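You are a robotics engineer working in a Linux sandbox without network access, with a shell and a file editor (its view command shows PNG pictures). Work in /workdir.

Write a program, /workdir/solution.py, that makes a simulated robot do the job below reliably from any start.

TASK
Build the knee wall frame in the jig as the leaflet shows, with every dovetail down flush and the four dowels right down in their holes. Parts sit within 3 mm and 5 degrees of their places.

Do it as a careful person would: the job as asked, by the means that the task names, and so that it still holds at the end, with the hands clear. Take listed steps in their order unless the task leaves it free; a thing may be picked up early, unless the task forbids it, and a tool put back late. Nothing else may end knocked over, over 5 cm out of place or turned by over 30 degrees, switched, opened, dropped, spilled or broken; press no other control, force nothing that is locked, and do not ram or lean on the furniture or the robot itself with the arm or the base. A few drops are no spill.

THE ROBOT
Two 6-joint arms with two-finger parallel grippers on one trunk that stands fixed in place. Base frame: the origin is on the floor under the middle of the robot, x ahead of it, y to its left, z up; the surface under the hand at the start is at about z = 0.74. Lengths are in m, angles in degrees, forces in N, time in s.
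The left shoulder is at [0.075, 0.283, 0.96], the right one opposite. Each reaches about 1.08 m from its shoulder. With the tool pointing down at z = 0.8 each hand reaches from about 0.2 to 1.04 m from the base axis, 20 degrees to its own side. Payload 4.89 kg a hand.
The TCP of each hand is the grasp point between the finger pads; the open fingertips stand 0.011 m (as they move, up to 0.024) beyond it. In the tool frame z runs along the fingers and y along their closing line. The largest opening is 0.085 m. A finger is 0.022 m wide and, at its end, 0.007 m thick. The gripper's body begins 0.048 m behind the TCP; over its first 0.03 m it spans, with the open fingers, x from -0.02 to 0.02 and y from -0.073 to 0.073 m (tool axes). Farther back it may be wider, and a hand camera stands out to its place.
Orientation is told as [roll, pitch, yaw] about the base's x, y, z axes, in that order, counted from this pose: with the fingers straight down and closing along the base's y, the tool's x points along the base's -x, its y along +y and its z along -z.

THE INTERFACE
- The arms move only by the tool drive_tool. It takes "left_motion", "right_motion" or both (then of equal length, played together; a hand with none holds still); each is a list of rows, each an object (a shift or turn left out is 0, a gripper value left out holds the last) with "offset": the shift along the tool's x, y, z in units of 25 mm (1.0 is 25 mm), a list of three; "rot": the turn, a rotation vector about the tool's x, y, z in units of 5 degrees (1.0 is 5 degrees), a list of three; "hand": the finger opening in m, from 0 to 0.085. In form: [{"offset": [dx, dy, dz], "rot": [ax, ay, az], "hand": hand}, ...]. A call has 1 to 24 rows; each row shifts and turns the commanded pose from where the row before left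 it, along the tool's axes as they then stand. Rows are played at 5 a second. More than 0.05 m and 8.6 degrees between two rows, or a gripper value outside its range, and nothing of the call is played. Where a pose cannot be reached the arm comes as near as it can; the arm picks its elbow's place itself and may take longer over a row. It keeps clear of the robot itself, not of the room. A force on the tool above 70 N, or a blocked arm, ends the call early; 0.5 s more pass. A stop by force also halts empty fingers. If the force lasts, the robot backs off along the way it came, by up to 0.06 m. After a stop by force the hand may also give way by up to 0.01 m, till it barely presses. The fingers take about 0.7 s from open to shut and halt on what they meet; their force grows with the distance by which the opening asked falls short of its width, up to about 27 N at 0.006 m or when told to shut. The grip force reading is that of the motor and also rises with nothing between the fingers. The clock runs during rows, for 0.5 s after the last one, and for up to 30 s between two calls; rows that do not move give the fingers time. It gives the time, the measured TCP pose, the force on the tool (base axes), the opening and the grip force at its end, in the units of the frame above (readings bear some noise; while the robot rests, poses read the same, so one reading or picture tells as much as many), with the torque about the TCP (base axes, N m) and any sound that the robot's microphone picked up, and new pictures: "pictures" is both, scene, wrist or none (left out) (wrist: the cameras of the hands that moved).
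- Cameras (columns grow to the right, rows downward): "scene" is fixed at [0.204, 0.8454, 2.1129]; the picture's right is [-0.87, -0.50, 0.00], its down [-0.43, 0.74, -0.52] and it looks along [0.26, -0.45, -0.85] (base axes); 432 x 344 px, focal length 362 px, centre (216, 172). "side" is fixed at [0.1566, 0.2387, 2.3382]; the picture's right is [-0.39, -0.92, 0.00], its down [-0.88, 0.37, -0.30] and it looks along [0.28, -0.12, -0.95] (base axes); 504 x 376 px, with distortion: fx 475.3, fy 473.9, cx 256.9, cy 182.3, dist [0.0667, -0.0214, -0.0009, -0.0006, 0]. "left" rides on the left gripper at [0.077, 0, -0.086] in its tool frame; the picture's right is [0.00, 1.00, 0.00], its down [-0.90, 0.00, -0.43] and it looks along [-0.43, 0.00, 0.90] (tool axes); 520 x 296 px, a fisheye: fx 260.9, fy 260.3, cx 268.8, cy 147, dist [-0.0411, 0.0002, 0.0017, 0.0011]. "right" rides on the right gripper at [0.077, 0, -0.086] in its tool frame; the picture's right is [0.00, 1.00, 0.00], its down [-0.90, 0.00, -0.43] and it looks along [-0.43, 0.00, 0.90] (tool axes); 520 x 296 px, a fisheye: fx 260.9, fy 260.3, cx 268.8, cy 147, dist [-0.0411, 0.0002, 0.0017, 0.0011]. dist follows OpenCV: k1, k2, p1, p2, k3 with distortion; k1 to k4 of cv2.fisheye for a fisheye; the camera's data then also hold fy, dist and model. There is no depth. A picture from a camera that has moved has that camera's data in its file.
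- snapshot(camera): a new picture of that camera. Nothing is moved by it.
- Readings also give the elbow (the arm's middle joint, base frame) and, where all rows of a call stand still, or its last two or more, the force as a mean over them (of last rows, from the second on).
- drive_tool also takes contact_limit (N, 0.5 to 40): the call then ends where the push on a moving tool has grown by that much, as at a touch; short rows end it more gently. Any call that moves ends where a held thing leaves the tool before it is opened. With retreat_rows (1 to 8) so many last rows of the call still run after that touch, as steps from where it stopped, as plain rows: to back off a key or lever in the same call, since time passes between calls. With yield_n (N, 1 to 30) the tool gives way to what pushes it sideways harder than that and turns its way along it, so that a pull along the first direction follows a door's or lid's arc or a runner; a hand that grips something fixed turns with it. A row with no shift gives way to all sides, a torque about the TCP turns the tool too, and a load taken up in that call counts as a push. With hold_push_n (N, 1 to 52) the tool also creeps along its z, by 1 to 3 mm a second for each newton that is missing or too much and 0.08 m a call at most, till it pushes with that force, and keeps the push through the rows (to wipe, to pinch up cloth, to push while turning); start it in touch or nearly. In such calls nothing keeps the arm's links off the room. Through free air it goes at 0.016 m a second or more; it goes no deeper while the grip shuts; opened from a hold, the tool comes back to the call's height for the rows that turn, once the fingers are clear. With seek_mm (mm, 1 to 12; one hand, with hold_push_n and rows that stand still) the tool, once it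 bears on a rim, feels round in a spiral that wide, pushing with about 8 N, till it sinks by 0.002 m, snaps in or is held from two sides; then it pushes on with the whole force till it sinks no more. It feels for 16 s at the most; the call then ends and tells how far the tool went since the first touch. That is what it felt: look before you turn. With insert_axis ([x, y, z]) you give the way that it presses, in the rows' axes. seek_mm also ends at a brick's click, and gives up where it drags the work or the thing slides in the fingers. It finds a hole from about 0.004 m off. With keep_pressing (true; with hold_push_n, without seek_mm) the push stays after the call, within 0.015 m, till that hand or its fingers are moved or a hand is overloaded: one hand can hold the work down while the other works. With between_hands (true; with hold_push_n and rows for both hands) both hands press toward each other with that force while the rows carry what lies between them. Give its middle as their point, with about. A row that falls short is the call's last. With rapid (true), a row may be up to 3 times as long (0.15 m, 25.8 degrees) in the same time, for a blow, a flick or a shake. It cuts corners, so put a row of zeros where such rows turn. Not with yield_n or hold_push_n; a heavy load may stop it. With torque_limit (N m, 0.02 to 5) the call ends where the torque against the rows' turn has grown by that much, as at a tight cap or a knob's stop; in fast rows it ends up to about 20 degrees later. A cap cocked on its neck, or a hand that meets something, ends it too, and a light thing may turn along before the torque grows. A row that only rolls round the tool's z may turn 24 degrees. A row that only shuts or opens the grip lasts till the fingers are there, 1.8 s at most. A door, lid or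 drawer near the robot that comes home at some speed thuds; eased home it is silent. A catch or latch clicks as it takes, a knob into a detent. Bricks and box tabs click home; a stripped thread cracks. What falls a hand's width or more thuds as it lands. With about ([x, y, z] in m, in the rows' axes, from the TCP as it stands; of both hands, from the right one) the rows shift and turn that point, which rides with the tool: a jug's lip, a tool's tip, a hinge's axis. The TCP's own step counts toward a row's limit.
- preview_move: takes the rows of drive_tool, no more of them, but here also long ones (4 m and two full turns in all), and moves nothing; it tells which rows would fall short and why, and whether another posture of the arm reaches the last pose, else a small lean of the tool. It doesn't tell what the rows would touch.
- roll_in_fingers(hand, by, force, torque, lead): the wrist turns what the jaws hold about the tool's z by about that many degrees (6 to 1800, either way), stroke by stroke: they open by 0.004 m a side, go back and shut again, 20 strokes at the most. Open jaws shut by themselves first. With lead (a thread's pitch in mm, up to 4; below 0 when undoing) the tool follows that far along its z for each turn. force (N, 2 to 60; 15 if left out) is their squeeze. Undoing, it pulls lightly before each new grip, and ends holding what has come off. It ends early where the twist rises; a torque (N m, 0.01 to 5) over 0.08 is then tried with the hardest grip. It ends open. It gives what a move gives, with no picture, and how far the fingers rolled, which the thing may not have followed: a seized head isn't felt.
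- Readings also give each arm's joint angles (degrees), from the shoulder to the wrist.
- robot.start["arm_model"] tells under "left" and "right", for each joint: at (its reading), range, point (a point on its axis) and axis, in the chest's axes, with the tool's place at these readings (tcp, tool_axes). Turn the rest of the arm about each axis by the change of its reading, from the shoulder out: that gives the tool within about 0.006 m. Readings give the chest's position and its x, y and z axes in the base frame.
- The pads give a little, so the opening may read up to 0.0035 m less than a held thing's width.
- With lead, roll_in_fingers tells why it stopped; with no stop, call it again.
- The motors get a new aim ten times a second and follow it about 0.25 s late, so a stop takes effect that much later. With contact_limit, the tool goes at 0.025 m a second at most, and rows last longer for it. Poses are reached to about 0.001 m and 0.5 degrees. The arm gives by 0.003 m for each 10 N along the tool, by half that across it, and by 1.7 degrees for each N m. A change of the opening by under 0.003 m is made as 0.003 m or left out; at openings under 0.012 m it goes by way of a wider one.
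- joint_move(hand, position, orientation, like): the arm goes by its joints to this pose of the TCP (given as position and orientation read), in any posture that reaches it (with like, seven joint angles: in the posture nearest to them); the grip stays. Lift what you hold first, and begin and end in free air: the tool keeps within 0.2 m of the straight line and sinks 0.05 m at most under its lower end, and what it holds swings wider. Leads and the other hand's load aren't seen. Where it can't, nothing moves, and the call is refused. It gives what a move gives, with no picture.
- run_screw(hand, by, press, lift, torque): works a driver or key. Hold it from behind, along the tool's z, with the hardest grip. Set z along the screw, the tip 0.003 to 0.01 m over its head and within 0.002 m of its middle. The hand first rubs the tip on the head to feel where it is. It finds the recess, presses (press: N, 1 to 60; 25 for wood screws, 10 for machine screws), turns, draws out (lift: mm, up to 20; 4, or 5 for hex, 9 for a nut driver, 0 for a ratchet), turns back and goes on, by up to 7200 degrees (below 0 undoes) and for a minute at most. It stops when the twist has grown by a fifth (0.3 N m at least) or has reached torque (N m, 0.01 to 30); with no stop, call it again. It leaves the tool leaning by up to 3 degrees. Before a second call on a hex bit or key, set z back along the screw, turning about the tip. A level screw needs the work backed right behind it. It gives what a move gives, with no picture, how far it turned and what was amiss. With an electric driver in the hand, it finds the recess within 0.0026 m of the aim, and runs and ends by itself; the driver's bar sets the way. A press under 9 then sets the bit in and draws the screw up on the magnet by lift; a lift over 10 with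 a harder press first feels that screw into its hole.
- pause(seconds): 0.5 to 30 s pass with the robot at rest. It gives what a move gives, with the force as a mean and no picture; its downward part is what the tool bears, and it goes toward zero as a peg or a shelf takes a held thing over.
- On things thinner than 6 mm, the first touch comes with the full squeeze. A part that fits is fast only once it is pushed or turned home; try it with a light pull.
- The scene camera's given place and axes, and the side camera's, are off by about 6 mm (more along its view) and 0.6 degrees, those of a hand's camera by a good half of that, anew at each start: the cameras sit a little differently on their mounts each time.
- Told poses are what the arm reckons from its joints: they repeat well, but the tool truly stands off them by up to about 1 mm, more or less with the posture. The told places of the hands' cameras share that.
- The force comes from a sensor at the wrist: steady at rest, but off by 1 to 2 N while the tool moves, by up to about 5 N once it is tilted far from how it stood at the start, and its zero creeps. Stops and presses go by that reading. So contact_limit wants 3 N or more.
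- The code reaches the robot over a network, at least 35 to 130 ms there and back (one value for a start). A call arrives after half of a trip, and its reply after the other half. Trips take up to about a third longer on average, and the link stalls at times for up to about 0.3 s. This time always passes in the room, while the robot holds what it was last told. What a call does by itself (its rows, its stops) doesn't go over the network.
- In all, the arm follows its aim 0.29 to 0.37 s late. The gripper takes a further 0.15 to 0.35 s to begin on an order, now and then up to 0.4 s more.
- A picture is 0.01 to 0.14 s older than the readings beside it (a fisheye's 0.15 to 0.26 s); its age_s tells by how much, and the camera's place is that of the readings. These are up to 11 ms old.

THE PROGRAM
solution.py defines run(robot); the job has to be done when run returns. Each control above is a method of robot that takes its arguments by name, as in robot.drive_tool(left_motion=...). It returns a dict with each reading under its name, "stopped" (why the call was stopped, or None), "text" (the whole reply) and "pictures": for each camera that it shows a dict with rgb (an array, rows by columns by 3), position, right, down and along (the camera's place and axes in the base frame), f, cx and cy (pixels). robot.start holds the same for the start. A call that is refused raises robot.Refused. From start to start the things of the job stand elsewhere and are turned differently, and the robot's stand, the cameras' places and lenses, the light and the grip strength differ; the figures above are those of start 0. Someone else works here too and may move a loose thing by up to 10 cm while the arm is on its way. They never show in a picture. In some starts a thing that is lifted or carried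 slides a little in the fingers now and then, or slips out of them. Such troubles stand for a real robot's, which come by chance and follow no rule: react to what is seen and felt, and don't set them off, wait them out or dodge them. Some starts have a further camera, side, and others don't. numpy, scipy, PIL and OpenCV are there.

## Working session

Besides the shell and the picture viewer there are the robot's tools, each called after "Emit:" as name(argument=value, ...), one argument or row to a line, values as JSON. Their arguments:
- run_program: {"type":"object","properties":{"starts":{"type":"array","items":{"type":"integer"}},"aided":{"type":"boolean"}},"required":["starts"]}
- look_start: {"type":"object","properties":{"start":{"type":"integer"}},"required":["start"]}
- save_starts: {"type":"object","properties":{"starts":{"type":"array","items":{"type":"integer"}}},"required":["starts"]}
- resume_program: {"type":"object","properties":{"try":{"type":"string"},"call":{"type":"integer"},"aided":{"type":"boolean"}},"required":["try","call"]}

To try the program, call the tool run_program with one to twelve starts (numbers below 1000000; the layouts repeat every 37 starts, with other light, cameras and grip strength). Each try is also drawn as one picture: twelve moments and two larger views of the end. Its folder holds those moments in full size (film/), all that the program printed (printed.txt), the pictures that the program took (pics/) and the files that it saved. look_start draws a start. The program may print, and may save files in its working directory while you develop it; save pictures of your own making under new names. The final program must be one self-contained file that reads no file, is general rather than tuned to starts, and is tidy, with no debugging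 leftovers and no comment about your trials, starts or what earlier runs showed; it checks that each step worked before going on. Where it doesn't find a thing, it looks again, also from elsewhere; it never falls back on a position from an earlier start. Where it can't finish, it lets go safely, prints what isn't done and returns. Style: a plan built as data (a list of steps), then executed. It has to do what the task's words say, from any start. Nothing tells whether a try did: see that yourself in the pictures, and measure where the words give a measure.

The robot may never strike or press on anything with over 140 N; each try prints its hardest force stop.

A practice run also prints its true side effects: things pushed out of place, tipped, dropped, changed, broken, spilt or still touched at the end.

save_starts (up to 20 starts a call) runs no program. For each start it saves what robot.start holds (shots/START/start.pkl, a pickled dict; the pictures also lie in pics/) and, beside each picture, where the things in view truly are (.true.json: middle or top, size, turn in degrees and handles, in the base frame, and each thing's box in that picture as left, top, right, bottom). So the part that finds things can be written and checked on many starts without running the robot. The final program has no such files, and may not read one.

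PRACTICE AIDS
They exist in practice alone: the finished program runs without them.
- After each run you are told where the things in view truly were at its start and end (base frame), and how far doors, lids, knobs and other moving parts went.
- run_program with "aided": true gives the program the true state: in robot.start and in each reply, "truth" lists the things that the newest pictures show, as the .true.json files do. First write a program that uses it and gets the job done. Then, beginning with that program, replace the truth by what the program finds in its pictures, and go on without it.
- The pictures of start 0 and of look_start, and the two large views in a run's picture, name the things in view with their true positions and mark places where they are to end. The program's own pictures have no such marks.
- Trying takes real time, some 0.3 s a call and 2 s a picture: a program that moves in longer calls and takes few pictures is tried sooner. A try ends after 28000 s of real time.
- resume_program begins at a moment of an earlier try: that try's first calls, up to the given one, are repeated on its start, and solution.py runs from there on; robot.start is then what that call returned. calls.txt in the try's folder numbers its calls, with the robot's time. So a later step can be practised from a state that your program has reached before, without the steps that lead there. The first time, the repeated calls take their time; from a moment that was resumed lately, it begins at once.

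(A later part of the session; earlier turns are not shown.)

View /workdir/tmp/m_scene.png

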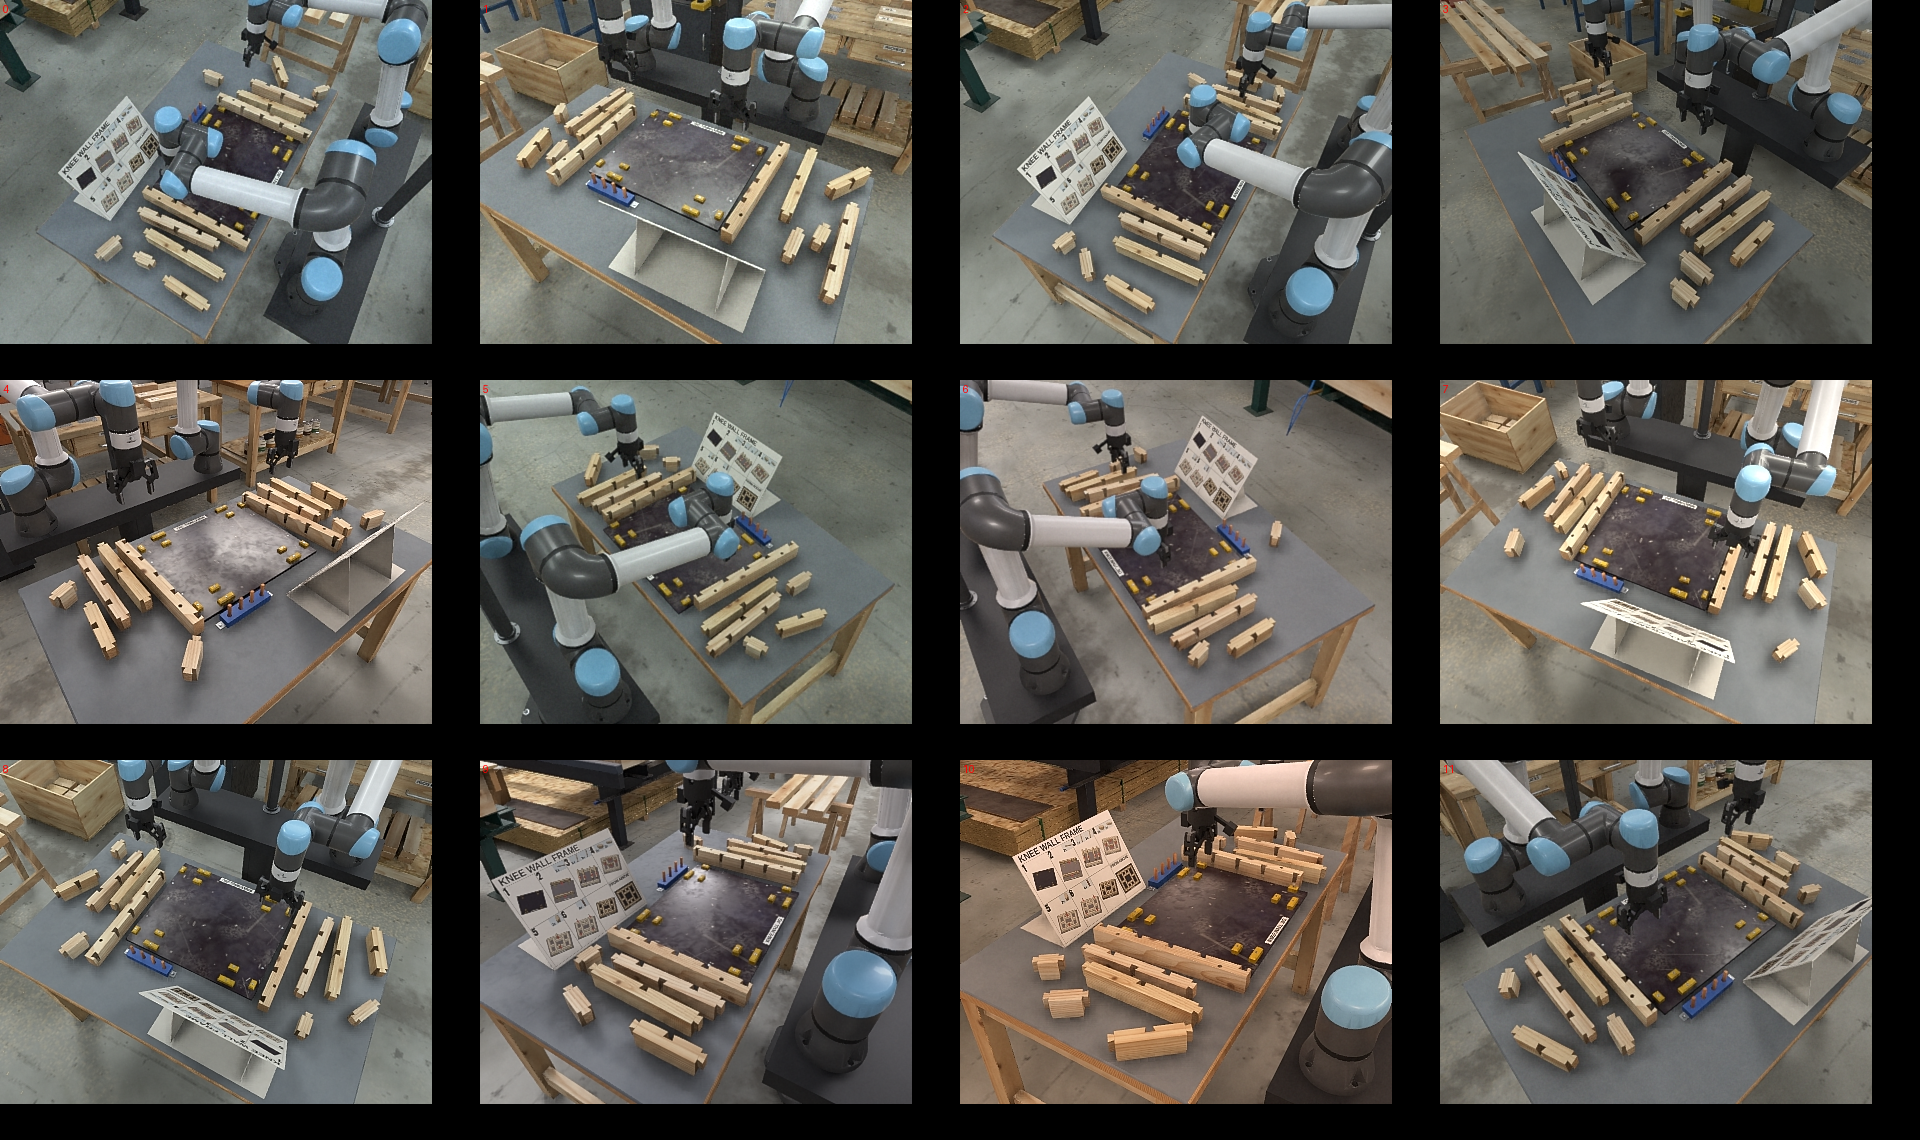

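```bash
cd /workdir; cat > tmp/lay.py <<'E'
import json,glob,numpy as np
def truth(s):
    T={}
    for f in glob.glob(f'/workdir/shots/{s}/pics/*.true.json'):
        for t in json.load(open(f))['things']:
            T[(t['name'],tuple(t['centre']))]=t
    return [T[k] for k in sorted(T)]
if __name__=='__main__':
    import cv2
    W=np.full((6*300,7*360//1,3),255,np.uint8)
    for s in range(37):
        T=truth(s)
        d=[t['centre'] for t in T if 'dowel' in t['name']]
        print(s,len(T),'dowel0',d[0], set(tuple(t['size']) for t in T).__len__(), set(t['tilt'] for t in T), ' '.join(f"{t['name'][:5]}({t['centre'][0]:.2f},{t['centre'][1]:.2f},{t['yaw']:.0f})" for t in T if 'dowel' not in t['name']))
        ox,oy=(s%7)*360+180,(s//7)*300+290
        for t in T:
            c=np.array(t['centre'][:2]);a=np.radians(t['yaw']);u=np.array([np.cos(a),np.sin(a)]);v=np.array([-u[1],u[0]])
            P=np.array([c+i*u*t['size'][0]/2+j*v*t['size'][1]/2 for i,j in[(1,1),(1,-1),(-1,-1),(-1,1)]])
            Q=np.c_[ox-P[:,1]*215,oy-P[:,0]*215]
            col={'wall':(0,0,0),'end ':(255,0,0),'jamb':(0,150,0),'hatc':(0,0,255),'dove':(255,0,255),'jack':(0,150,150),'loca':(0,100,255)}[t['name'][:4]]
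            cv2.polylines(W,[np.int32(Q*16)],True,col,1,cv2.LINE_AA,4)
            q=c+v*0.012; cv2.circle(W,(int(ox-q[1]*215),int(oy-q[0]*215)),2,col,-1)
        cv2.putText(W,str(s),(ox,oy-20),0,0.7,(0,0,0))
    cv2.imwrite('/workdir/tmp/lay.png',W)
E
python3 tmp/lay.py
```

```text
0 16 dowel0 [0.845, -0.148, 0.777] 6 {0} dovet(0.78,0.64,76) dovet(0.89,-0.35,-179) end s(0.52,0.51,0) end s(0.55,-0.32,-177) hatch(0.43,0.63,177) hatch(0.61,-0.56,131) jack (0.38,-0.53,-130) jack (0.64,0.60,-174) jamb (0.53,-0.41,1) jamb (0.60,0.44,5) wall (0.56,-0.24,0) wall (0.56,0.36,-180)
1 16 dowel0 [0.795, -0.098, 0.777] 6 {0} dovet(0.71,0.60,-2) dovet(0.76,-0.31,-168) end s(0.45,0.54,1) end s(0.48,-0.30,0) hatch(0.37,0.69,147) hatch(0.78,-0.41,-164) jack (0.56,-0.49,-153) jack (0.64,0.66,174) jamb (0.47,-0.36,-3) jamb (0.65,0.72,1) wall (0.54,0.42,177) wall (0.62,-0.24,0)
2 16 dowel0 [0.895, -0.198, 0.777] 6 {0} dovet(0.74,0.60,135) dovet(0.85,-0.47,-14) end s(0.53,0.47,5) end s(0.55,-0.39,-3) hatch(0.55,0.61,-1) hatch(0.65,-0.59,-178) jack (0.46,-0.58,124) jack (0.86,0.57,73) jamb (0.57,0.38,4) jamb (0.59,-0.46,3) wall (0.61,-0.32,1) wall (0.64,0.31,-179)
3 16 dowel0 [0.945, -0.248, 0.777] 6 {0} dovet(0.49,-0.59,-165) dovet(0.83,0.48,-83) end s(0.60,0.43,0) end s(0.61,-0.44,-2) hatch(0.62,-0.69,-2) hatch(0.63,0.52,-176) jack (0.68,-0.60,-171) jack (0.90,0.51,-80) jamb (0.59,0.35,2) jamb (0.66,-0.51,0) wall (0.66,0.26,-174) wall (0.72,-0.35,-178)
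4 16 dowel0 [0.845, -0.098, 0.777] 6 {0} dovet(0.83,0.69,-102) dovet(0.91,-0.27,132) end s(0.50,-0.27,0) end s(0.53,0.58,-1) hatch(0.60,0.70,-3) hatch(0.67,-0.42,-4) jack (0.47,-0.46,-66) jack (0.79,0.53,169) jamb (0.52,-0.36,-1) jamb (0.52,0.50,1) wall (0.59,-0.20,1) wall (0.61,0.42,-174)
5 16 dowel0 [0.945, -0.198, 0.777] 6 {0} dovet(0.87,-0.46,177) dovet(0.88,0.56,148) end s(0.61,0.45,-1) end s(0.63,-0.40,0) hatch(0.60,0.61,47) hatch(0.75,-0.58,162) jack (0.56,-0.56,111) jack (0.92,0.42,-36) jamb (0.59,-0.47,3) jamb (0.64,0.37,-2) wall (0.72,0.30,180) wall (0.75,-0.30,-4)
6 16 dowel0 [0.945, -0.248, 0.777] 6 {0} dovet(0.76,0.52,27) dovet(1.10,-0.27,44) end s(0.60,-0.42,-3) end s(0.63,0.42,0) hatch(0.54,0.48,-176) hatch(0.69,-0.63,4) jack (0.51,-0.59,19) jack (0.89,0.54,-79) jamb (0.63,-0.51,2) jamb (0.69,0.34,-8) wall (0.68,-0.35,1) wall (0.70,0.25,-180)
7 16 dowel0 [0.845, -0.148, 0.777] 6 {0} dovet(0.61,0.65,-134) dovet(0.85,-0.46,-158) end s(0.52,0.51,0) end s(0.55,-0.33,178) hatch(0.44,0.62,28) hatch(0.58,-0.54,-11) jack (0.41,-0.52,-121) jack (0.85,0.59,-36) jamb (0.52,-0.41,2) jamb (0.54,0.45,-1) wall (0.56,0.34,-180) wall (0.58,-0.25,1)
8 16 dowel0 [0.895, -0.148, 0.777] 6 {0} dovet(0.74,0.67,-30) dovet(0.98,-0.35,-13) end s(0.56,0.54,7) end s(0.59,-0.34,2) hatch(0.48,0.66,20) hatch(0.74,-0.54,155) jack (0.49,-0.52,1) jack (0.87,0.51,-178) jamb (0.60,0.46,0) jamb (0.64,-0.41,-2) wall (0.63,0.36,-179) wall (0.76,-0.26,0)
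9 16 dowel0 [0.795, -0.148, 0.777] 6 {0} dovet(0.64,0.61,-19) dovet(0.86,-0.37,168) end s(0.49,-0.35,3) end s(0.51,0.51,-1) hatch(0.38,0.60,1) hatch(0.53,-0.51,164) jack (0.37,-0.52,7) jack (0.73,0.48,82) jamb (0.49,0.45,0) jamb (0.53,-0.42,-1) wall (0.51,0.36,178) wall (0.56,-0.28,1)
10 16 dowel0 [0.845, -0.248, 0.777] 6 {0} dovet(0.69,0.55,34) dovet(0.80,-0.47,178) end s(0.49,-0.41,5) end s(0.56,0.42,0) hatch(0.45,0.54,39) hatch(0.68,-0.63,23) jack (0.53,-0.64,-62) jack (0.83,0.46,36) jamb (0.53,-0.51,0) jamb (0.61,0.36,1) wall (0.57,0.26,-177) wall (0.62,-0.35,0)
11 16 dowel0 [0.795, -0.198, 0.777] 6 {0} dovet(0.58,0.56,176) dovet(0.73,-0.41,-8) end s(0.45,-0.38,-2) end s(0.48,0.47,0) hatch(0.38,0.58,36) hatch(0.63,-0.58,23) jack (0.39,-0.56,144) jack (0.75,0.47,-113) jamb (0.52,0.41,-2) jamb (0.52,-0.47,0) wall (0.51,-0.31,-2) wall (0.57,0.32,179)
12 16 dowel0 [0.845, -0.148, 0.777] 6 {0} dovet(0.82,-0.39,158) dovet(0.83,0.56,113) end s(0.54,-0.35,0) end s(0.54,0.51,0) hatch(0.42,0.63,140) hatch(0.64,-0.56,-22) jack (0.49,-0.55,78) jack (0.72,0.63,-73) jamb (0.55,-0.42,-178) jamb (0.57,0.46,1) wall (0.59,0.37,174) wall (0.60,-0.28,-3)
13 16 dowel0 [0.895, -0.198, 0.777] 6 {0} dovet(0.69,0.57,-8) dovet(0.91,-0.45,4) end s(0.58,-0.40,0) end s(0.67,0.47,-172) hatch(0.52,0.62,-180) hatch(0.74,-0.53,12) jack (0.52,-0.51,-155) jack (0.93,0.57,49) jamb (0.58,0.40,0) jamb (0.61,-0.62,5) wall (0.65,0.32,-179) wall (0.69,-0.34,2)
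14 16 dowel0 [0.895, -0.098, 0.777] 6 {0} dovet(0.59,0.71,-15) dovet(1.03,-0.16,131) end s(0.57,-0.27,-6) end s(0.59,0.57,1) hatch(0.50,0.64,0) hatch(0.78,-0.47,155) jack (0.50,-0.50,138) jack (0.77,0.67,-109) jamb (0.62,0.49,-3) jamb (0.69,-0.36,3) wall (0.63,-0.19,-1) wall (0.66,0.41,-2)
15 16 dowel0 [0.945, -0.198, 0.777] 6 {0} dovet(0.87,0.60,171) dovet(0.96,-0.45,-145) end s(0.61,0.48,4) end s(0.63,-0.40,1) hatch(0.55,0.58,167) hatch(0.59,-0.62,-178) jack (0.54,-0.55,18) jack (0.97,0.48,85) jamb (0.61,0.37,-3) jamb (0.68,-0.47,4) wall (0.66,0.30,-179) wall (0.67,-0.33,-1)
16 16 dowel0 [0.795, -0.198, 0.777] 6 {0} dovet(0.69,0.58,49) dovet(0.94,-0.32,68) end s(0.47,0.48,-2) end s(0.47,-0.39,-2) hatch(0.41,0.58,-156) hatch(0.64,-0.60,-6) jack (0.37,-0.55,-14) jack (0.73,0.45,-156) jamb (0.44,-0.46,-2) jamb (0.47,0.39,0) wall (0.54,0.34,-179) wall (0.55,-0.32,-3)
17 16 dowel0 [0.845, -0.048, 0.777] 6 {0} dovet(0.80,-0.31,105) dovet(0.81,0.71,40) end s(0.51,0.62,2) end s(0.56,-0.26,0) hatch(0.46,0.74,10) hatch(0.61,-0.38,4) jack (0.56,-0.47,-135) jack (0.68,0.77,33) jamb (0.50,0.54,6) jamb (0.51,-0.32,-1) wall (0.56,0.45,-179) wall (0.59,-0.16,4)
18 15 dowel0 [0.895, -0.048, 0.777] 6 {0} dovet(0.68,0.75,56) dovet(0.74,-0.40,-15) end s(0.56,0.65,-4) end s(0.58,-0.23,1) hatch(0.52,0.77,4) hatch(0.93,-0.29,-128) jack (0.58,-0.41,-79) jack (0.83,0.57,-167) jamb (0.58,0.54,0) jamb (0.61,-0.30,1) wall (0.64,-0.15,-2) wall (0.66,0.46,175)
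19 16 dowel0 [0.945, -0.198, 0.777] 6 {0} dovet(0.77,0.60,34) dovet(0.97,-0.46,-150) end s(0.65,0.48,4) end s(0.69,-0.41,-1) hatch(0.57,0.61,148) hatch(0.79,-0.58,-2) jack (0.58,-0.56,176) jack (0.90,0.43,-13) jamb (0.61,0.40,-2) jamb (0.64,-0.47,0) wall (0.69,0.31,175) wall (0.70,-0.31,-5)
20 16 dowel0 [0.845, -0.198, 0.777] 6 {0} dovet(0.77,0.58,143) dovet(0.87,-0.32,105) end s(0.52,0.47,-1) end s(0.54,-0.40,-2) hatch(0.48,-0.60,-4) hatch(0.49,0.56,154) jack (0.75,-0.53,37) jack (0.79,0.40,-41) jamb (0.48,-0.47,1) jamb (0.54,0.40,2) wall (0.56,-0.32,-4) wall (0.56,0.31,-179)
21 16 dowel0 [0.895, -0.198, 0.777] 6 {0} dovet(0.88,0.50,7) dovet(0.98,-0.33,69) end s(0.63,0.48,1) end s(0.64,-0.40,1) hatch(0.52,0.54,2) hatch(0.69,-0.58,-169) jack (0.50,-0.60,-56) jack (0.71,0.58,3) jamb (0.54,0.41,-1) jamb (0.56,-0.47,0) wall (0.65,-0.31,0) wall (0.66,0.33,-179)
22 16 dowel0 [0.845, -0.198, 0.777] 6 {0} dovet(0.78,0.48,-78) dovet(0.99,-0.39,-102) end s(0.50,-0.38,3) end s(0.50,0.47,-1) hatch(0.42,0.57,161) hatch(0.59,-0.58,-178) jack (0.40,-0.61,-146) jack (0.64,0.58,17) jamb (0.55,-0.47,6) jamb (0.56,0.40,-1) wall (0.56,0.32,176) wall (0.61,-0.30,3)
23 16 dowel0 [0.845, -0.148, 0.777] 6 {0} dovet(0.61,0.63,-141) dovet(0.81,-0.39,141) end s(0.53,-0.34,0) end s(0.54,0.52,-1) hatch(0.45,0.65,-36) hatch(0.64,-0.53,-155) jack (0.43,-0.50,-3) jack (0.79,0.55,96) jamb (0.52,0.45,-1) jamb (0.54,-0.40,0) wall (0.56,0.37,176) wall (0.69,-0.27,1)
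24 16 dowel0 [0.795, -0.048, 0.777] 6 {0} dovet(0.73,0.68,3) dovet(0.83,-0.29,46) end s(0.44,0.62,-1) end s(0.48,-0.25,0) hatch(0.41,0.72,2) hatch(0.69,-0.43,-148) jack (0.36,-0.40,-122) jack (0.77,0.59,-86) jamb (0.46,0.56,1) jamb (0.52,-0.31,1) wall (0.53,0.47,177) wall (0.64,-0.16,6)
25 16 dowel0 [0.845, -0.198, 0.777] 6 {0} dovet(0.45,0.62,26) dovet(0.79,-0.42,-70) end s(0.53,-0.41,0) end s(0.60,0.47,4) hatch(0.45,0.54,0) hatch(0.64,-0.59,31) jack (0.39,-0.59,-47) jack (0.69,0.57,73) jamb (0.52,-0.48,2) jamb (0.55,0.38,-177) wall (0.57,0.30,-178) wall (0.65,-0.30,-177)
26 16 dowel0 [0.845, -0.148, 0.777] 6 {0} dovet(0.69,0.65,-133) dovet(0.90,-0.38,-98) end s(0.50,-0.36,-7) end s(0.55,0.53,0) hatch(0.44,0.63,0) hatch(0.76,-0.55,177) jack (0.47,-0.56,-37) jack (0.80,0.50,74) jamb (0.50,0.45,-4) jamb (0.53,-0.45,1) wall (0.62,0.37,-178) wall (0.67,-0.26,0)
27 16 dowel0 [0.895, -0.048, 0.777] 6 {0} dovet(0.65,0.74,-133) dovet(0.86,-0.29,34) end s(0.57,-0.25,-1) end s(0.59,0.63,2) hatch(0.48,0.74,146) hatch(0.71,-0.44,-163) jack (0.49,-0.48,-155) jack (0.91,0.69,-113) jamb (0.56,0.55,4) jamb (0.58,-0.33,-2) wall (0.63,-0.18,1) wall (0.67,0.47,-178)
28 16 dowel0 [0.845, -0.198, 0.777] 6 {0} dovet(0.70,0.57,-80) dovet(0.95,-0.24,-24) end s(0.52,0.48,0) end s(0.60,-0.40,0) hatch(0.52,0.59,-21) hatch(0.57,-0.57,4) jack (0.38,-0.58,111) jack (0.82,0.37,170) jamb (0.53,-0.47,-4) jamb (0.54,0.40,4) wall (0.58,-0.31,3) wall (0.62,0.30,177)
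29 16 dowel0 [0.895, -0.098, 0.777] 6 {0} dovet(0.72,0.70,-94) dovet(0.99,-0.36,70) end s(0.56,-0.30,-3) end s(0.65,0.57,-175) hatch(0.53,0.67,1) hatch(0.82,-0.37,91) jack (0.51,-0.47,-170) jack (0.81,0.49,0) jamb (0.57,0.48,0) jamb (0.58,-0.37,0) wall (0.61,0.41,3) wall (0.89,-0.20,9)
30 16 dowel0 [0.895, -0.148, 0.777] 6 {0} dovet(0.68,0.66,-150) dovet(0.94,-0.38,50) end s(0.53,-0.35,174) end s(0.57,0.56,0) hatch(0.50,0.66,10) hatch(0.86,-0.52,170) jack (0.61,-0.53,-155) jack (0.89,0.55,-50) jamb (0.58,-0.42,0) jamb (0.59,0.47,-2) wall (0.63,0.36,174) wall (0.68,-0.27,-1)
31 15 dowel0 [0.895, -0.098, 0.777] 6 {0} dovet(0.69,0.71,33) dovet(0.99,-0.32,-3) end s(0.61,0.61,2) end s(0.68,-0.52,172) hatch(0.49,0.71,2) hatch(0.70,-0.38,23) jack (0.45,-0.48,-81) jack (0.90,0.60,-42) jamb (0.58,-0.29,1) jamb (0.64,0.50,3) wall (0.64,-0.20,2) wall (0.66,0.40,177)
32 16 dowel0 [0.895, -0.048, 0.777] 6 {0} dovet(0.69,0.74,-77) dovet(0.93,-0.32,34) end s(0.58,0.62,0) end s(0.64,-0.24,-179) hatch(0.52,0.74,-4) hatch(0.69,-0.39,-2) jack (0.70,-0.47,39) jack (0.80,0.67,-92) jamb (0.55,-0.31,2) jamb (0.59,0.55,2) wall (0.62,-0.17,3) wall (0.63,0.47,-176)
33 16 dowel0 [0.795, -0.248, 0.777] 6 {0} dovet(0.61,0.43,-172) dovet(0.85,-0.46,-32) end s(0.45,-0.46,-3) end s(0.46,0.35,-179) hatch(0.42,0.44,-5) hatch(0.63,-0.61,170) jack (0.39,-0.63,162) jack (0.73,0.37,45) jamb (0.43,0.56,-5) jamb (0.49,-0.54,0) wall (0.56,0.27,-178) wall (0.61,-0.36,-3)
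34 16 dowel0 [0.845, -0.248, 0.777] 6 {0} dovet(0.66,0.53,82) dovet(0.92,-0.36,8) end s(0.50,0.40,3) end s(0.51,-0.45,1) hatch(0.42,0.56,168) hatch(0.67,-0.63,148) jack (0.47,-0.62,125) jack (0.71,0.40,91) jamb (0.49,0.34,0) jamb (0.53,-0.52,0) wall (0.56,0.26,177) wall (0.59,-0.35,-3)
35 16 dowel0 [0.795, -0.148, 0.777] 6 {0} dovet(0.46,0.66,-18) dovet(0.76,-0.42,78) end s(0.48,-0.34,0) end s(0.55,0.51,0) hatch(0.48,0.58,-6) hatch(0.56,-0.54,-32) jack (0.38,-0.55,-40) jack (0.80,0.56,104) jamb (0.45,-0.41,-4) jamb (0.53,0.42,-6) wall (0.51,0.34,179) wall (0.56,-0.28,0)
36 16 dowel0 [0.845, -0.048, 0.777] 6 {0} dovet(0.70,0.76,-147) dovet(0.96,-0.04,153) end s(0.52,0.61,1) end s(0.55,-0.25,-2) hatch(0.46,0.72,-31) hatch(0.67,-0.44,27) jack (0.47,-0.42,142) jack (0.76,0.65,139) jamb (0.50,0.54,-5) jamb (0.51,-0.31,0) wall (0.56,0.45,177) wall (0.64,-0.18,0)
```

View /workdir/tmp/lay.png

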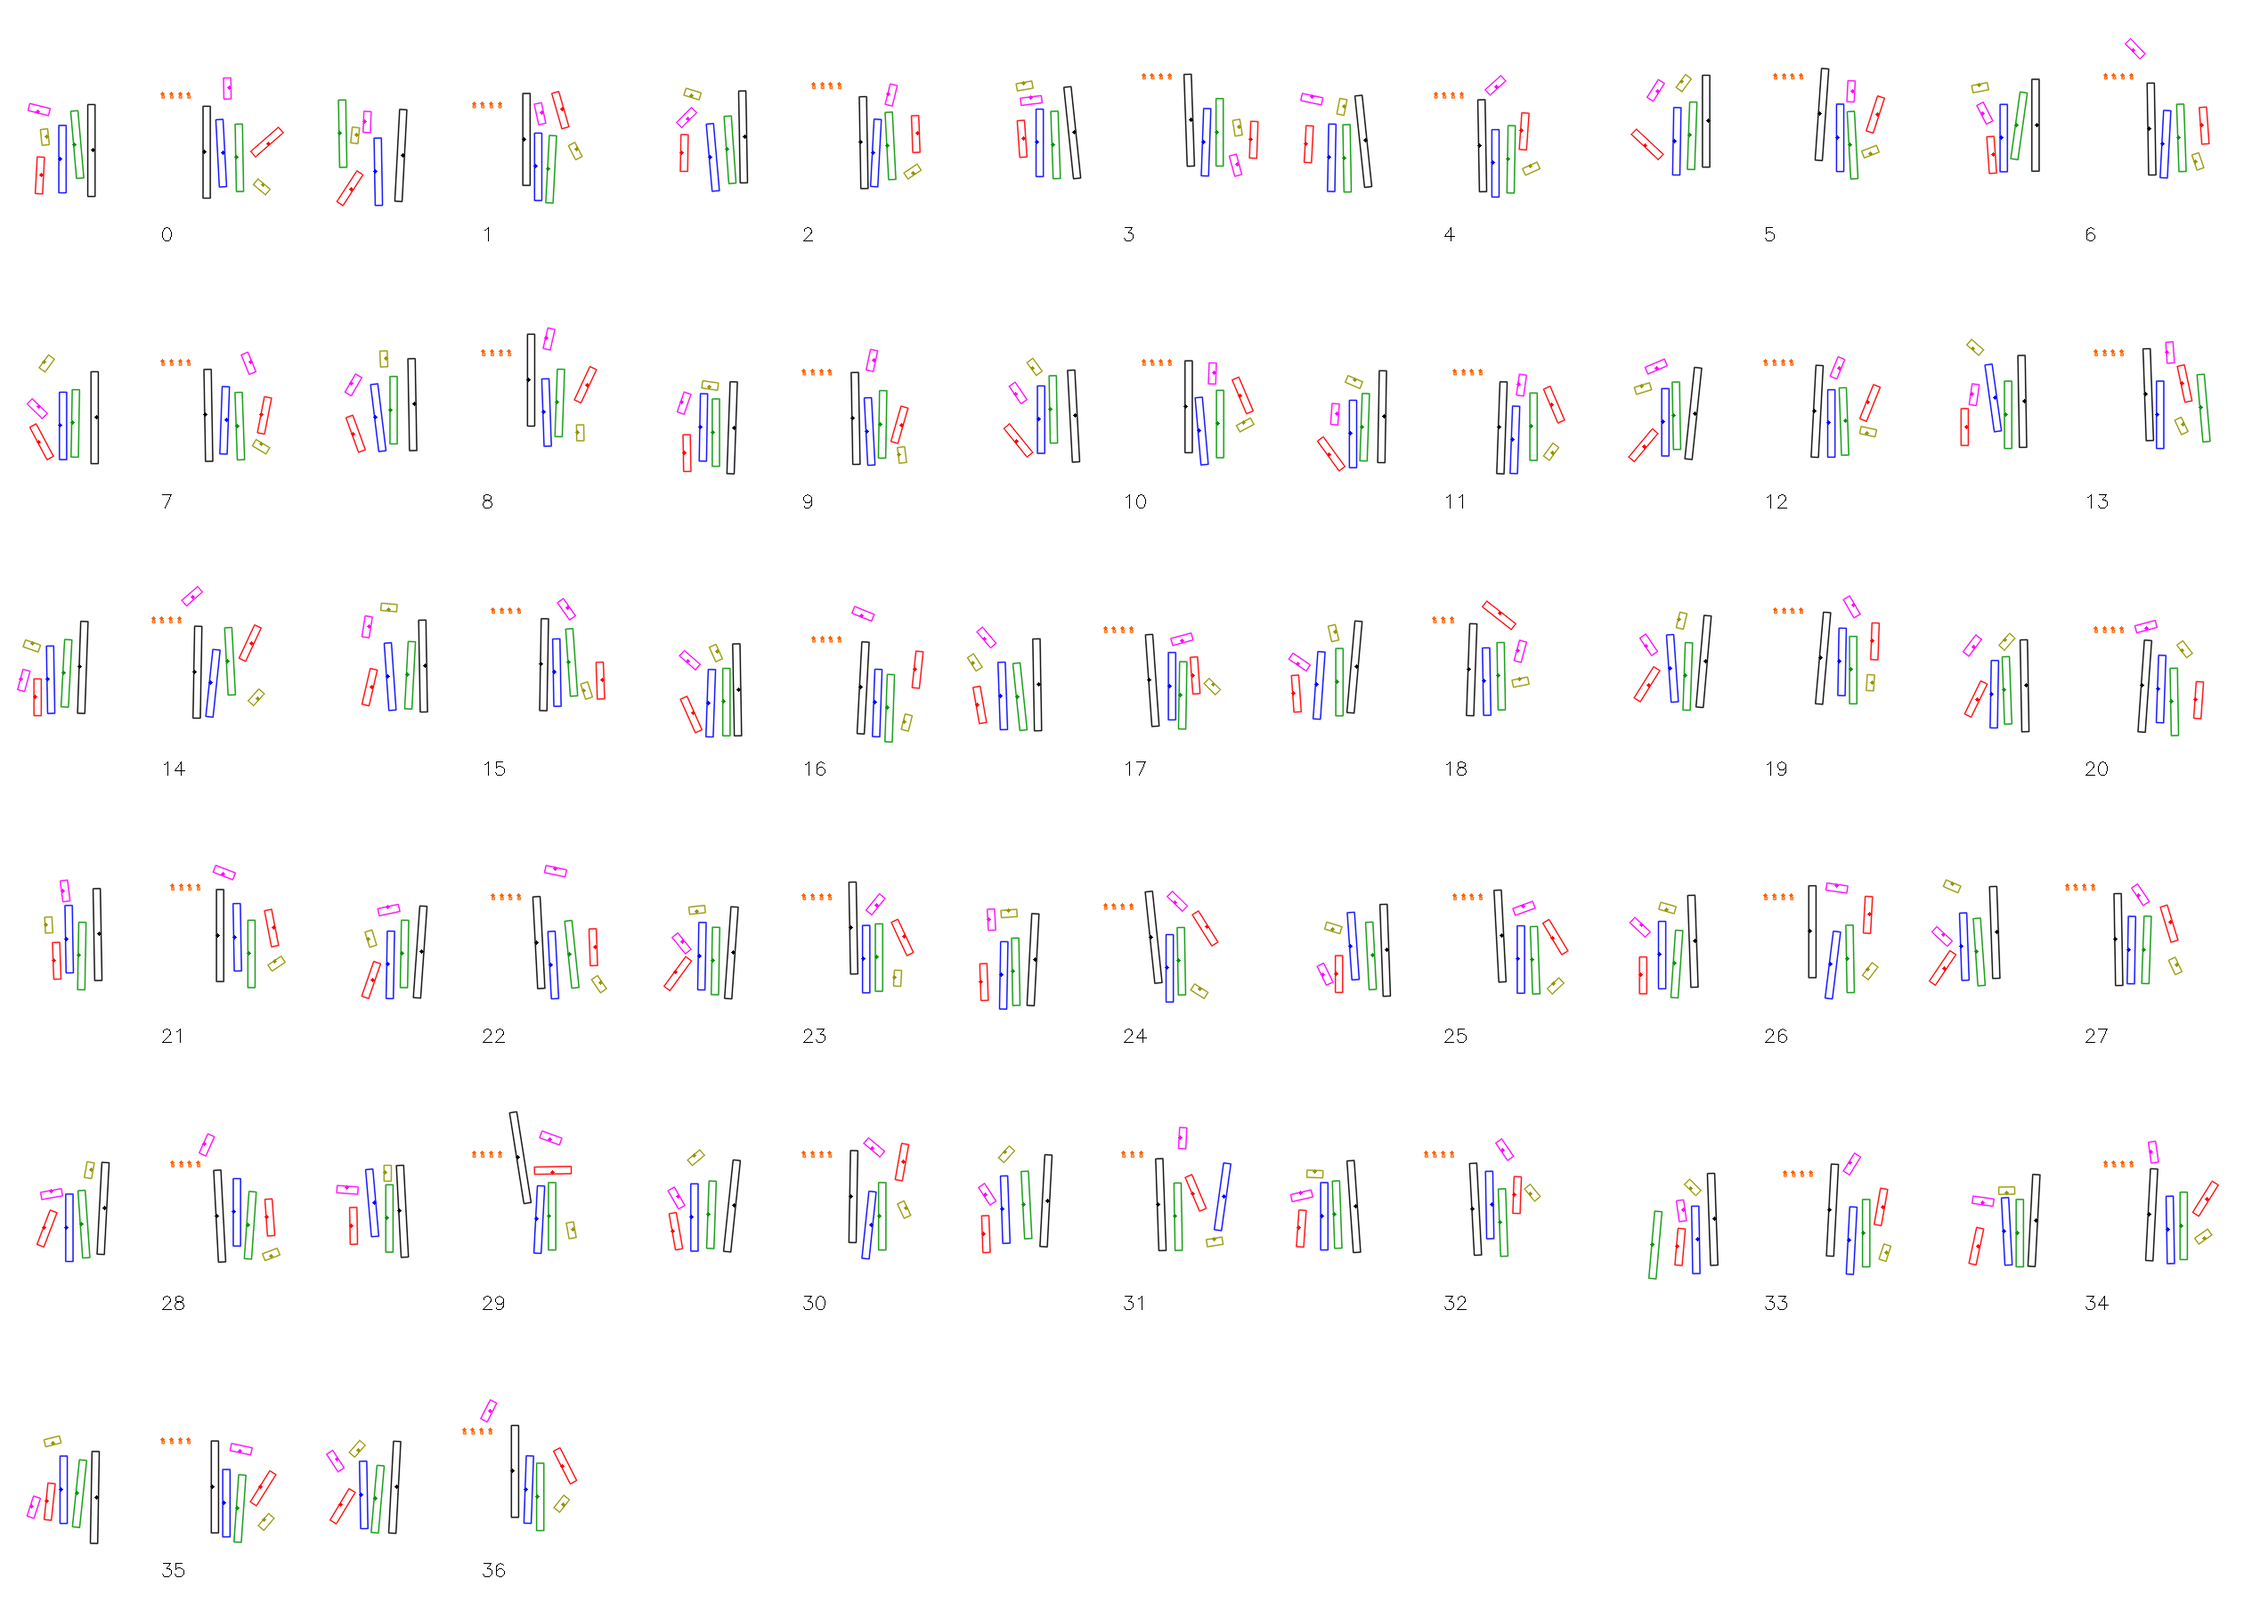

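View /workdir/runs/003_start6/pics/000_side.png

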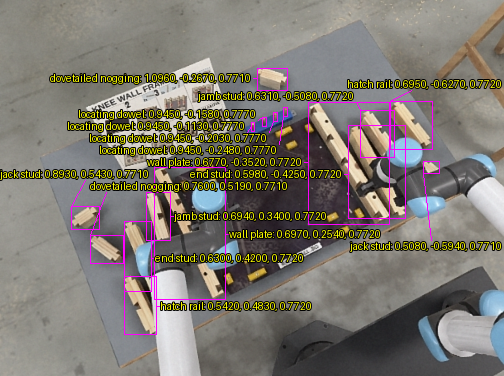

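```bash
cd /workdir; cat > tmp/base.py <<'E'
import numpy as np, pickle, time
from scipy.spatial.transform import Rotation as Rot
R0=np.diag([-1.,1,-1])
def ori(r,p,y): return Rot.from_euler('xyz',[r,p,y],degrees=True).as_matrix()@R0
class B:
    def __init__(s,robot):
        s.r=robot; s.last=robot.start; s.log=[]
    def pose(s,h): return np.array(s.last[h+'_position']),ori(*s.last[h+'_orientation'])
    def rows(s,p0,Ra,p1,Rb,step=0.04,astep=8,hand=None,n=None):
        rv=Rot.from_matrix(Ra.T@Rb).as_rotvec()
        if n is None: n=max(1,int(np.ceil(max(np.linalg.norm(p1-p0)/step,np.degrees(np.linalg.norm(rv))/astep))))
        out=[];R=Ra
        for i in range(n):
            row={'offset':(R.T@(p1-p0)/n/0.025).tolist(),'rot':(np.degrees(rv)/n/5).tolist()}
            if hand is not None: row['hand']=hand
            out.append(row); R=R@Rot.from_rotvec(rv/n).as_matrix()
        return out
    def go(s,h,p,o,pics=None,hand=None,step=0.04,still=1,**kw):
        p0,Ra=s.pose(h); Rb=o if isinstance(o,np.ndarray) else ori(*o)
        rows=s.rows(p0,Ra,np.array(p,float),Rb,hand=hand,step=step)+[{}]*still
        while rows:
            a=dict(kw); a[h+'_motion']=rows[:24]; rows=rows[24:]
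            if pics and not rows: a['pictures']=pics
            s.last=s.r.drive_tool(**a)
            if s.last['stopped']: break
        L=s.last
        print(h,'go',np.round(p,4),'->',L[h+'_position'],L[h+'_orientation'],'F',L[h+'_contact_force'],'T',L[h+'_wrist_torque'],'gap',L[h+'_finger_gap'],L[h+'_grasp_force'],'t',L['t'],L['stopped'])
        return L
    def aim(s,h,target,dist,o,pics='wrist',up=0.0):
        R=ori(*o); d=np.array([-0.43,0,0.903]); dn=np.array([-0.903,0,-0.43]); d=d*np.cos(up)-dn*np.sin(up)
        c=np.array(target)-R@d*dist
        return s.go(h,c-R@np.array([0.077,0,-0.086]),o,pics=pics,still=2)
E
cat tmp/base.py > solution.py; cat >> solution.py <<'E'
def run(robot):
    b=B(robot)
    L=b.go('left',[0.62,0.33,1.1],[0,-30,0],'wrist')
    print(L['text']); print({k:v for k,v in L.items() if k not in('pictures','text','truth')})
    b.aim('left',[1.0,0.33,0.87],0.30,[0,-30,0],up=0.1)
    for y in (0.45,0.35,0.25,0.17):
        b.aim('left',[1.02,y,0.90],0.19,[0,-30,0],up=0.2)
    for y in (0.17,0.25,0.35,0.45):
        b.aim('left',[0.97,y,0.82],0.19,[0,-15,0],up=0.2)
    b.go('left',[0.55,0.55,1.15],[0,0,0],'wrist')
    b.go('right',[0.55,0.05,1.15],[0,15,0],'wrist')
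    b.aim('right',[0.76,-0.12,0.75],0.2,[0,0,0],up=0.2)
    b.aim('right',[0.40,-0.12,0.75],0.2,[0,0,0],up=0.2)
    b.aim('right',[0.556,-0.24,0.803],0.14,[0,0,0],up=0.3)
    b.aim('right',[0.556,-0.24,0.803],0.14,[0,0,-90],up=0.3)
    b.aim('right',[0.556,-0.22,0.78],0.16,[0,-25,-90],up=0.3)
    b.aim('right',[0.75,-0.22,0.78],0.16,[0,-25,-90],up=0.3)
    b.go('right',[0.75,-0.2,1.0],[0,0,-90])
    b.aim('right',[0.889,-0.348,0.79],0.14,[0,0,-90],up=0.3)
    b.aim('right',[0.889,-0.348,0.78],0.16,[0,-25,-90],up=0.3)
    b.go('right',[0.8,-0.3,1.0],[0,0,0])
    b.aim('right',[0.889,-0.348,0.79],0.14,[0,0,0],up=0.3)
    b.aim('right',[0.845,-0.08,0.79],0.16,[0,0,0],up=0.3)
    L=b.go('right',[0.55,-0.4,1.15],[0,15,0],'both')
    print(L.keys())
E
```

```text
(no output)
```

Emit:
run_program(
  starts=[0],
  aided=true,
)

```text
start 0: the program ran to its end; ended at 58 s after 25 calls; force stops 0; side effects: none; picture: runs/004_start0/film.png
truly, at the start (base frame, m): wall plate middle [0.565, 0.362, 0.772], turned -180.0 degrees; wall plate middle [0.556, -0.24, 0.772], turned 0.0 degrees; end stud middle [0.52, 0.513, 0.772], turned 0.0 degrees; end stud middle [0.551, -0.316, 0.772], turned -177.0 degrees; jamb stud middle [0.596, 0.436, 0.772], turned 5.0 degrees; jamb stud middle [0.527, -0.411, 0.772], turned 1.0 degrees; hatch rail middle [0.435, 0.631, 0.772], turned 177.0 degrees; hatch rail middle [0.609, -0.555, 0.772], turned 131.0 degrees; dovetailed nogging middle [0.779, 0.635, 0.771], turned 76.0 degrees; dovetailed nogging middle [0.889, -0.348, 0.771], turned -179.0 degrees; jack stud middle [0.635, 0.605, 0.771], turned -174.0 degrees; jack stud middle [0.375, -0.528, 0.771], turned -130.0 degrees; locating dowel middle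 [0.845, -0.013, 0.777], turned -90.0 degrees; locating dowel middle [0.845, -0.058, 0.777], turned -90.0 degrees; locating dowel middle [0.845, -0.103, 0.777], turned -90.0 degrees; locating dowel middle [0.845, -0.148, 0.777], turned -90.0 degrees
truly, at the end (base frame, m): wall plate middle [0.565, 0.362, 0.772], turned -180.0 degrees; wall plate middle [0.556, -0.24, 0.772], turned 0.0 degrees; end stud middle [0.52, 0.513, 0.772], turned 0.0 degrees; end stud middle [0.551, -0.316, 0.772], turned -177.0 degrees; jamb stud middle [0.596, 0.436, 0.772], turned 5.0 degrees; jamb stud middle [0.527, -0.411, 0.772], turned 1.0 degrees; hatch rail middle [0.435, 0.631, 0.772], turned 177.0 degrees; hatch rail middle [0.609, -0.555, 0.772], turned 131.0 degrees; dovetailed nogging middle [0.779, 0.635, 0.771], turned 76.0 degrees; dovetailed nogging middle [0.889, -0.348, 0.771], turned -179.0 degrees; jack stud middle [0.635, 0.605, 0.771], turned -174.0 degrees; jack stud middle [0.375, -0.528, 0.771], turned -130.0 degrees; locating dowel middle [0.845, -0.013, 0.777], turned -90.0 degrees; locating dowel middle [0.845, -0.058, 0.777], turned -90.0 degrees; locating dowel middle [0.845, -0.103, 0.777], turned -90.0 degrees; locating dowel middle [0.845, -0.148, 0.777], turned -90.0 degrees
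-> [0.5501, 0.0498, 1.1504] [0.1, 15.1, 0.0] F [0.4, 0.4, 0.7] T [-0.01, 0.04, 0.0] gap 0.0853 0.1 t 24.1 None
right go [ 0.7886 -0.12    0.8581] -> [0.7886, -0.121, 0.8584] [-0.2, 0.0, 0.1] F [0.0, 0.3, -0.2] T [-0.06, 0.01, -0.01] gap 0.0853 0.0 t 27.4 None
right go [ 0.4286 -0.12    0.8581] -> [0.4292, -0.1194, 0.858] [-0.2, 0.0, 0.1] F [-0.2, 0.3, -0.1] T [-0.02, -0.03, 0.0] gap 0.0853 0.0 t 30.5 None
right go [ 0.6128 -0.24    0.8556] -> [0.6124, -0.2405, 0.855] [0.2, -0.2, -0.4] F [-0.2, 0.0, -0.1] T [0.0, -0.03, -0.01] gap 0.0853 0.1 t 32.8 None
right go [ 0.556  -0.2968  0.8556] -> [0.5563, -0.2972, 0.8568] [-0.1, 0.1, -89.7] F [0.5, 0.0, -0.1] T [0.0, 0.07, -0.02] gap 0.0853 0.1 t 36.2 None
right go [ 0.556  -0.2383  0.8684] -> [0.5564, -0.2376, 0.8683] [0.0, -25.0, -90.1] F [0.3, -0.6, -1.0] T [0.05, 0.04, -0.02] gap 0.0853 0.1 t 38.1 None
right go [ 0.75   -0.2383  0.8684] -> [0.7491, -0.2394, 0.8677] [-0.1, -24.9, -90.1] F [0.1, -0.1, -0.6] T [0.01, 0.03, -0.01] gap 0.0853 0.0 t 40.2 None
right go [ 0.75 -0.2   1.  ] -> [0.7501, -0.1992, 1.0002] [0.1, 0.0, -89.8] F [-0.2, -0.2, 0.0] T [0.04, -0.01, 0.0] gap 0.0853 0.0 t 41.9 None
right go [ 0.889  -0.4048  0.8426] -> [0.8885, -0.4054, 0.8425] [0.1, 0.0, -89.8] F [-0.3, 0.3, -0.3] T [-0.04, -0.03, 0.0] gap 0.0853 0.1 t 44.6 None
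right go [ 0.889  -0.3663  0.8684] -> [0.8897, -0.3659, 0.8686] [0.0, -25.1, -90.2] F [0.6, -0.6, -0.7] T [0.08, 0.09, -0.04] gap 0.0853 0.0 t 46.5 None
right go [ 0.8 -0.3  1. ] -> [0.7996, -0.3003, 1.0] [0.1, 0.2, 0.0] F [-0.3, 0.2, -0.1] T [-0.02, -0.03, -0.01] gap 0.0853 0.1 t 49.8 None
right go [ 0.9458 -0.348   0.8426] -> [0.9461, -0.3487, 0.8421] [0.1, 0.2, 0.0] F [0.0, 0.0, -0.1] T [0.0, 0.0, -0.01] gap 0.0853 0.0 t 52.1 None
right go [ 0.899  -0.08    0.8624] -> [0.8994, -0.0794, 0.8617] [-0.2, 0.0, 0.0] F [-0.3, -0.2, -0.2] T [0.03, -0.03, -0.02] gap 0.0853 0.1 t 54.7 None
right go [ 0.55 -0.4   1.15] -> [0.5485, -0.3998, 1.1496] [-0.1, 14.6, -0.1] F [0.2, 0.5, 0.0] T [-0.04, 0.06, 0.0] gap 0.0853 0.0 t 58.4 None
dict_keys(['stopped', 'text', 't', 'left_position', 'left_orientation', 'left_contact_force', 'left_wrist_torque', 'left_finger_gap', 'left_grasp_force', 'left_joint angles', 'left_elbow', 'right_position', 'right_orientation', 'right_contact_force', 'right_wrist_torque', 'right_finger_gap', 'right_grasp_force', 'right_joint angles', 'right_elbow', "right joints allow a turn about the tool's z of", 'chest position', 'chest axes', 'truth', 'pictures'])
```

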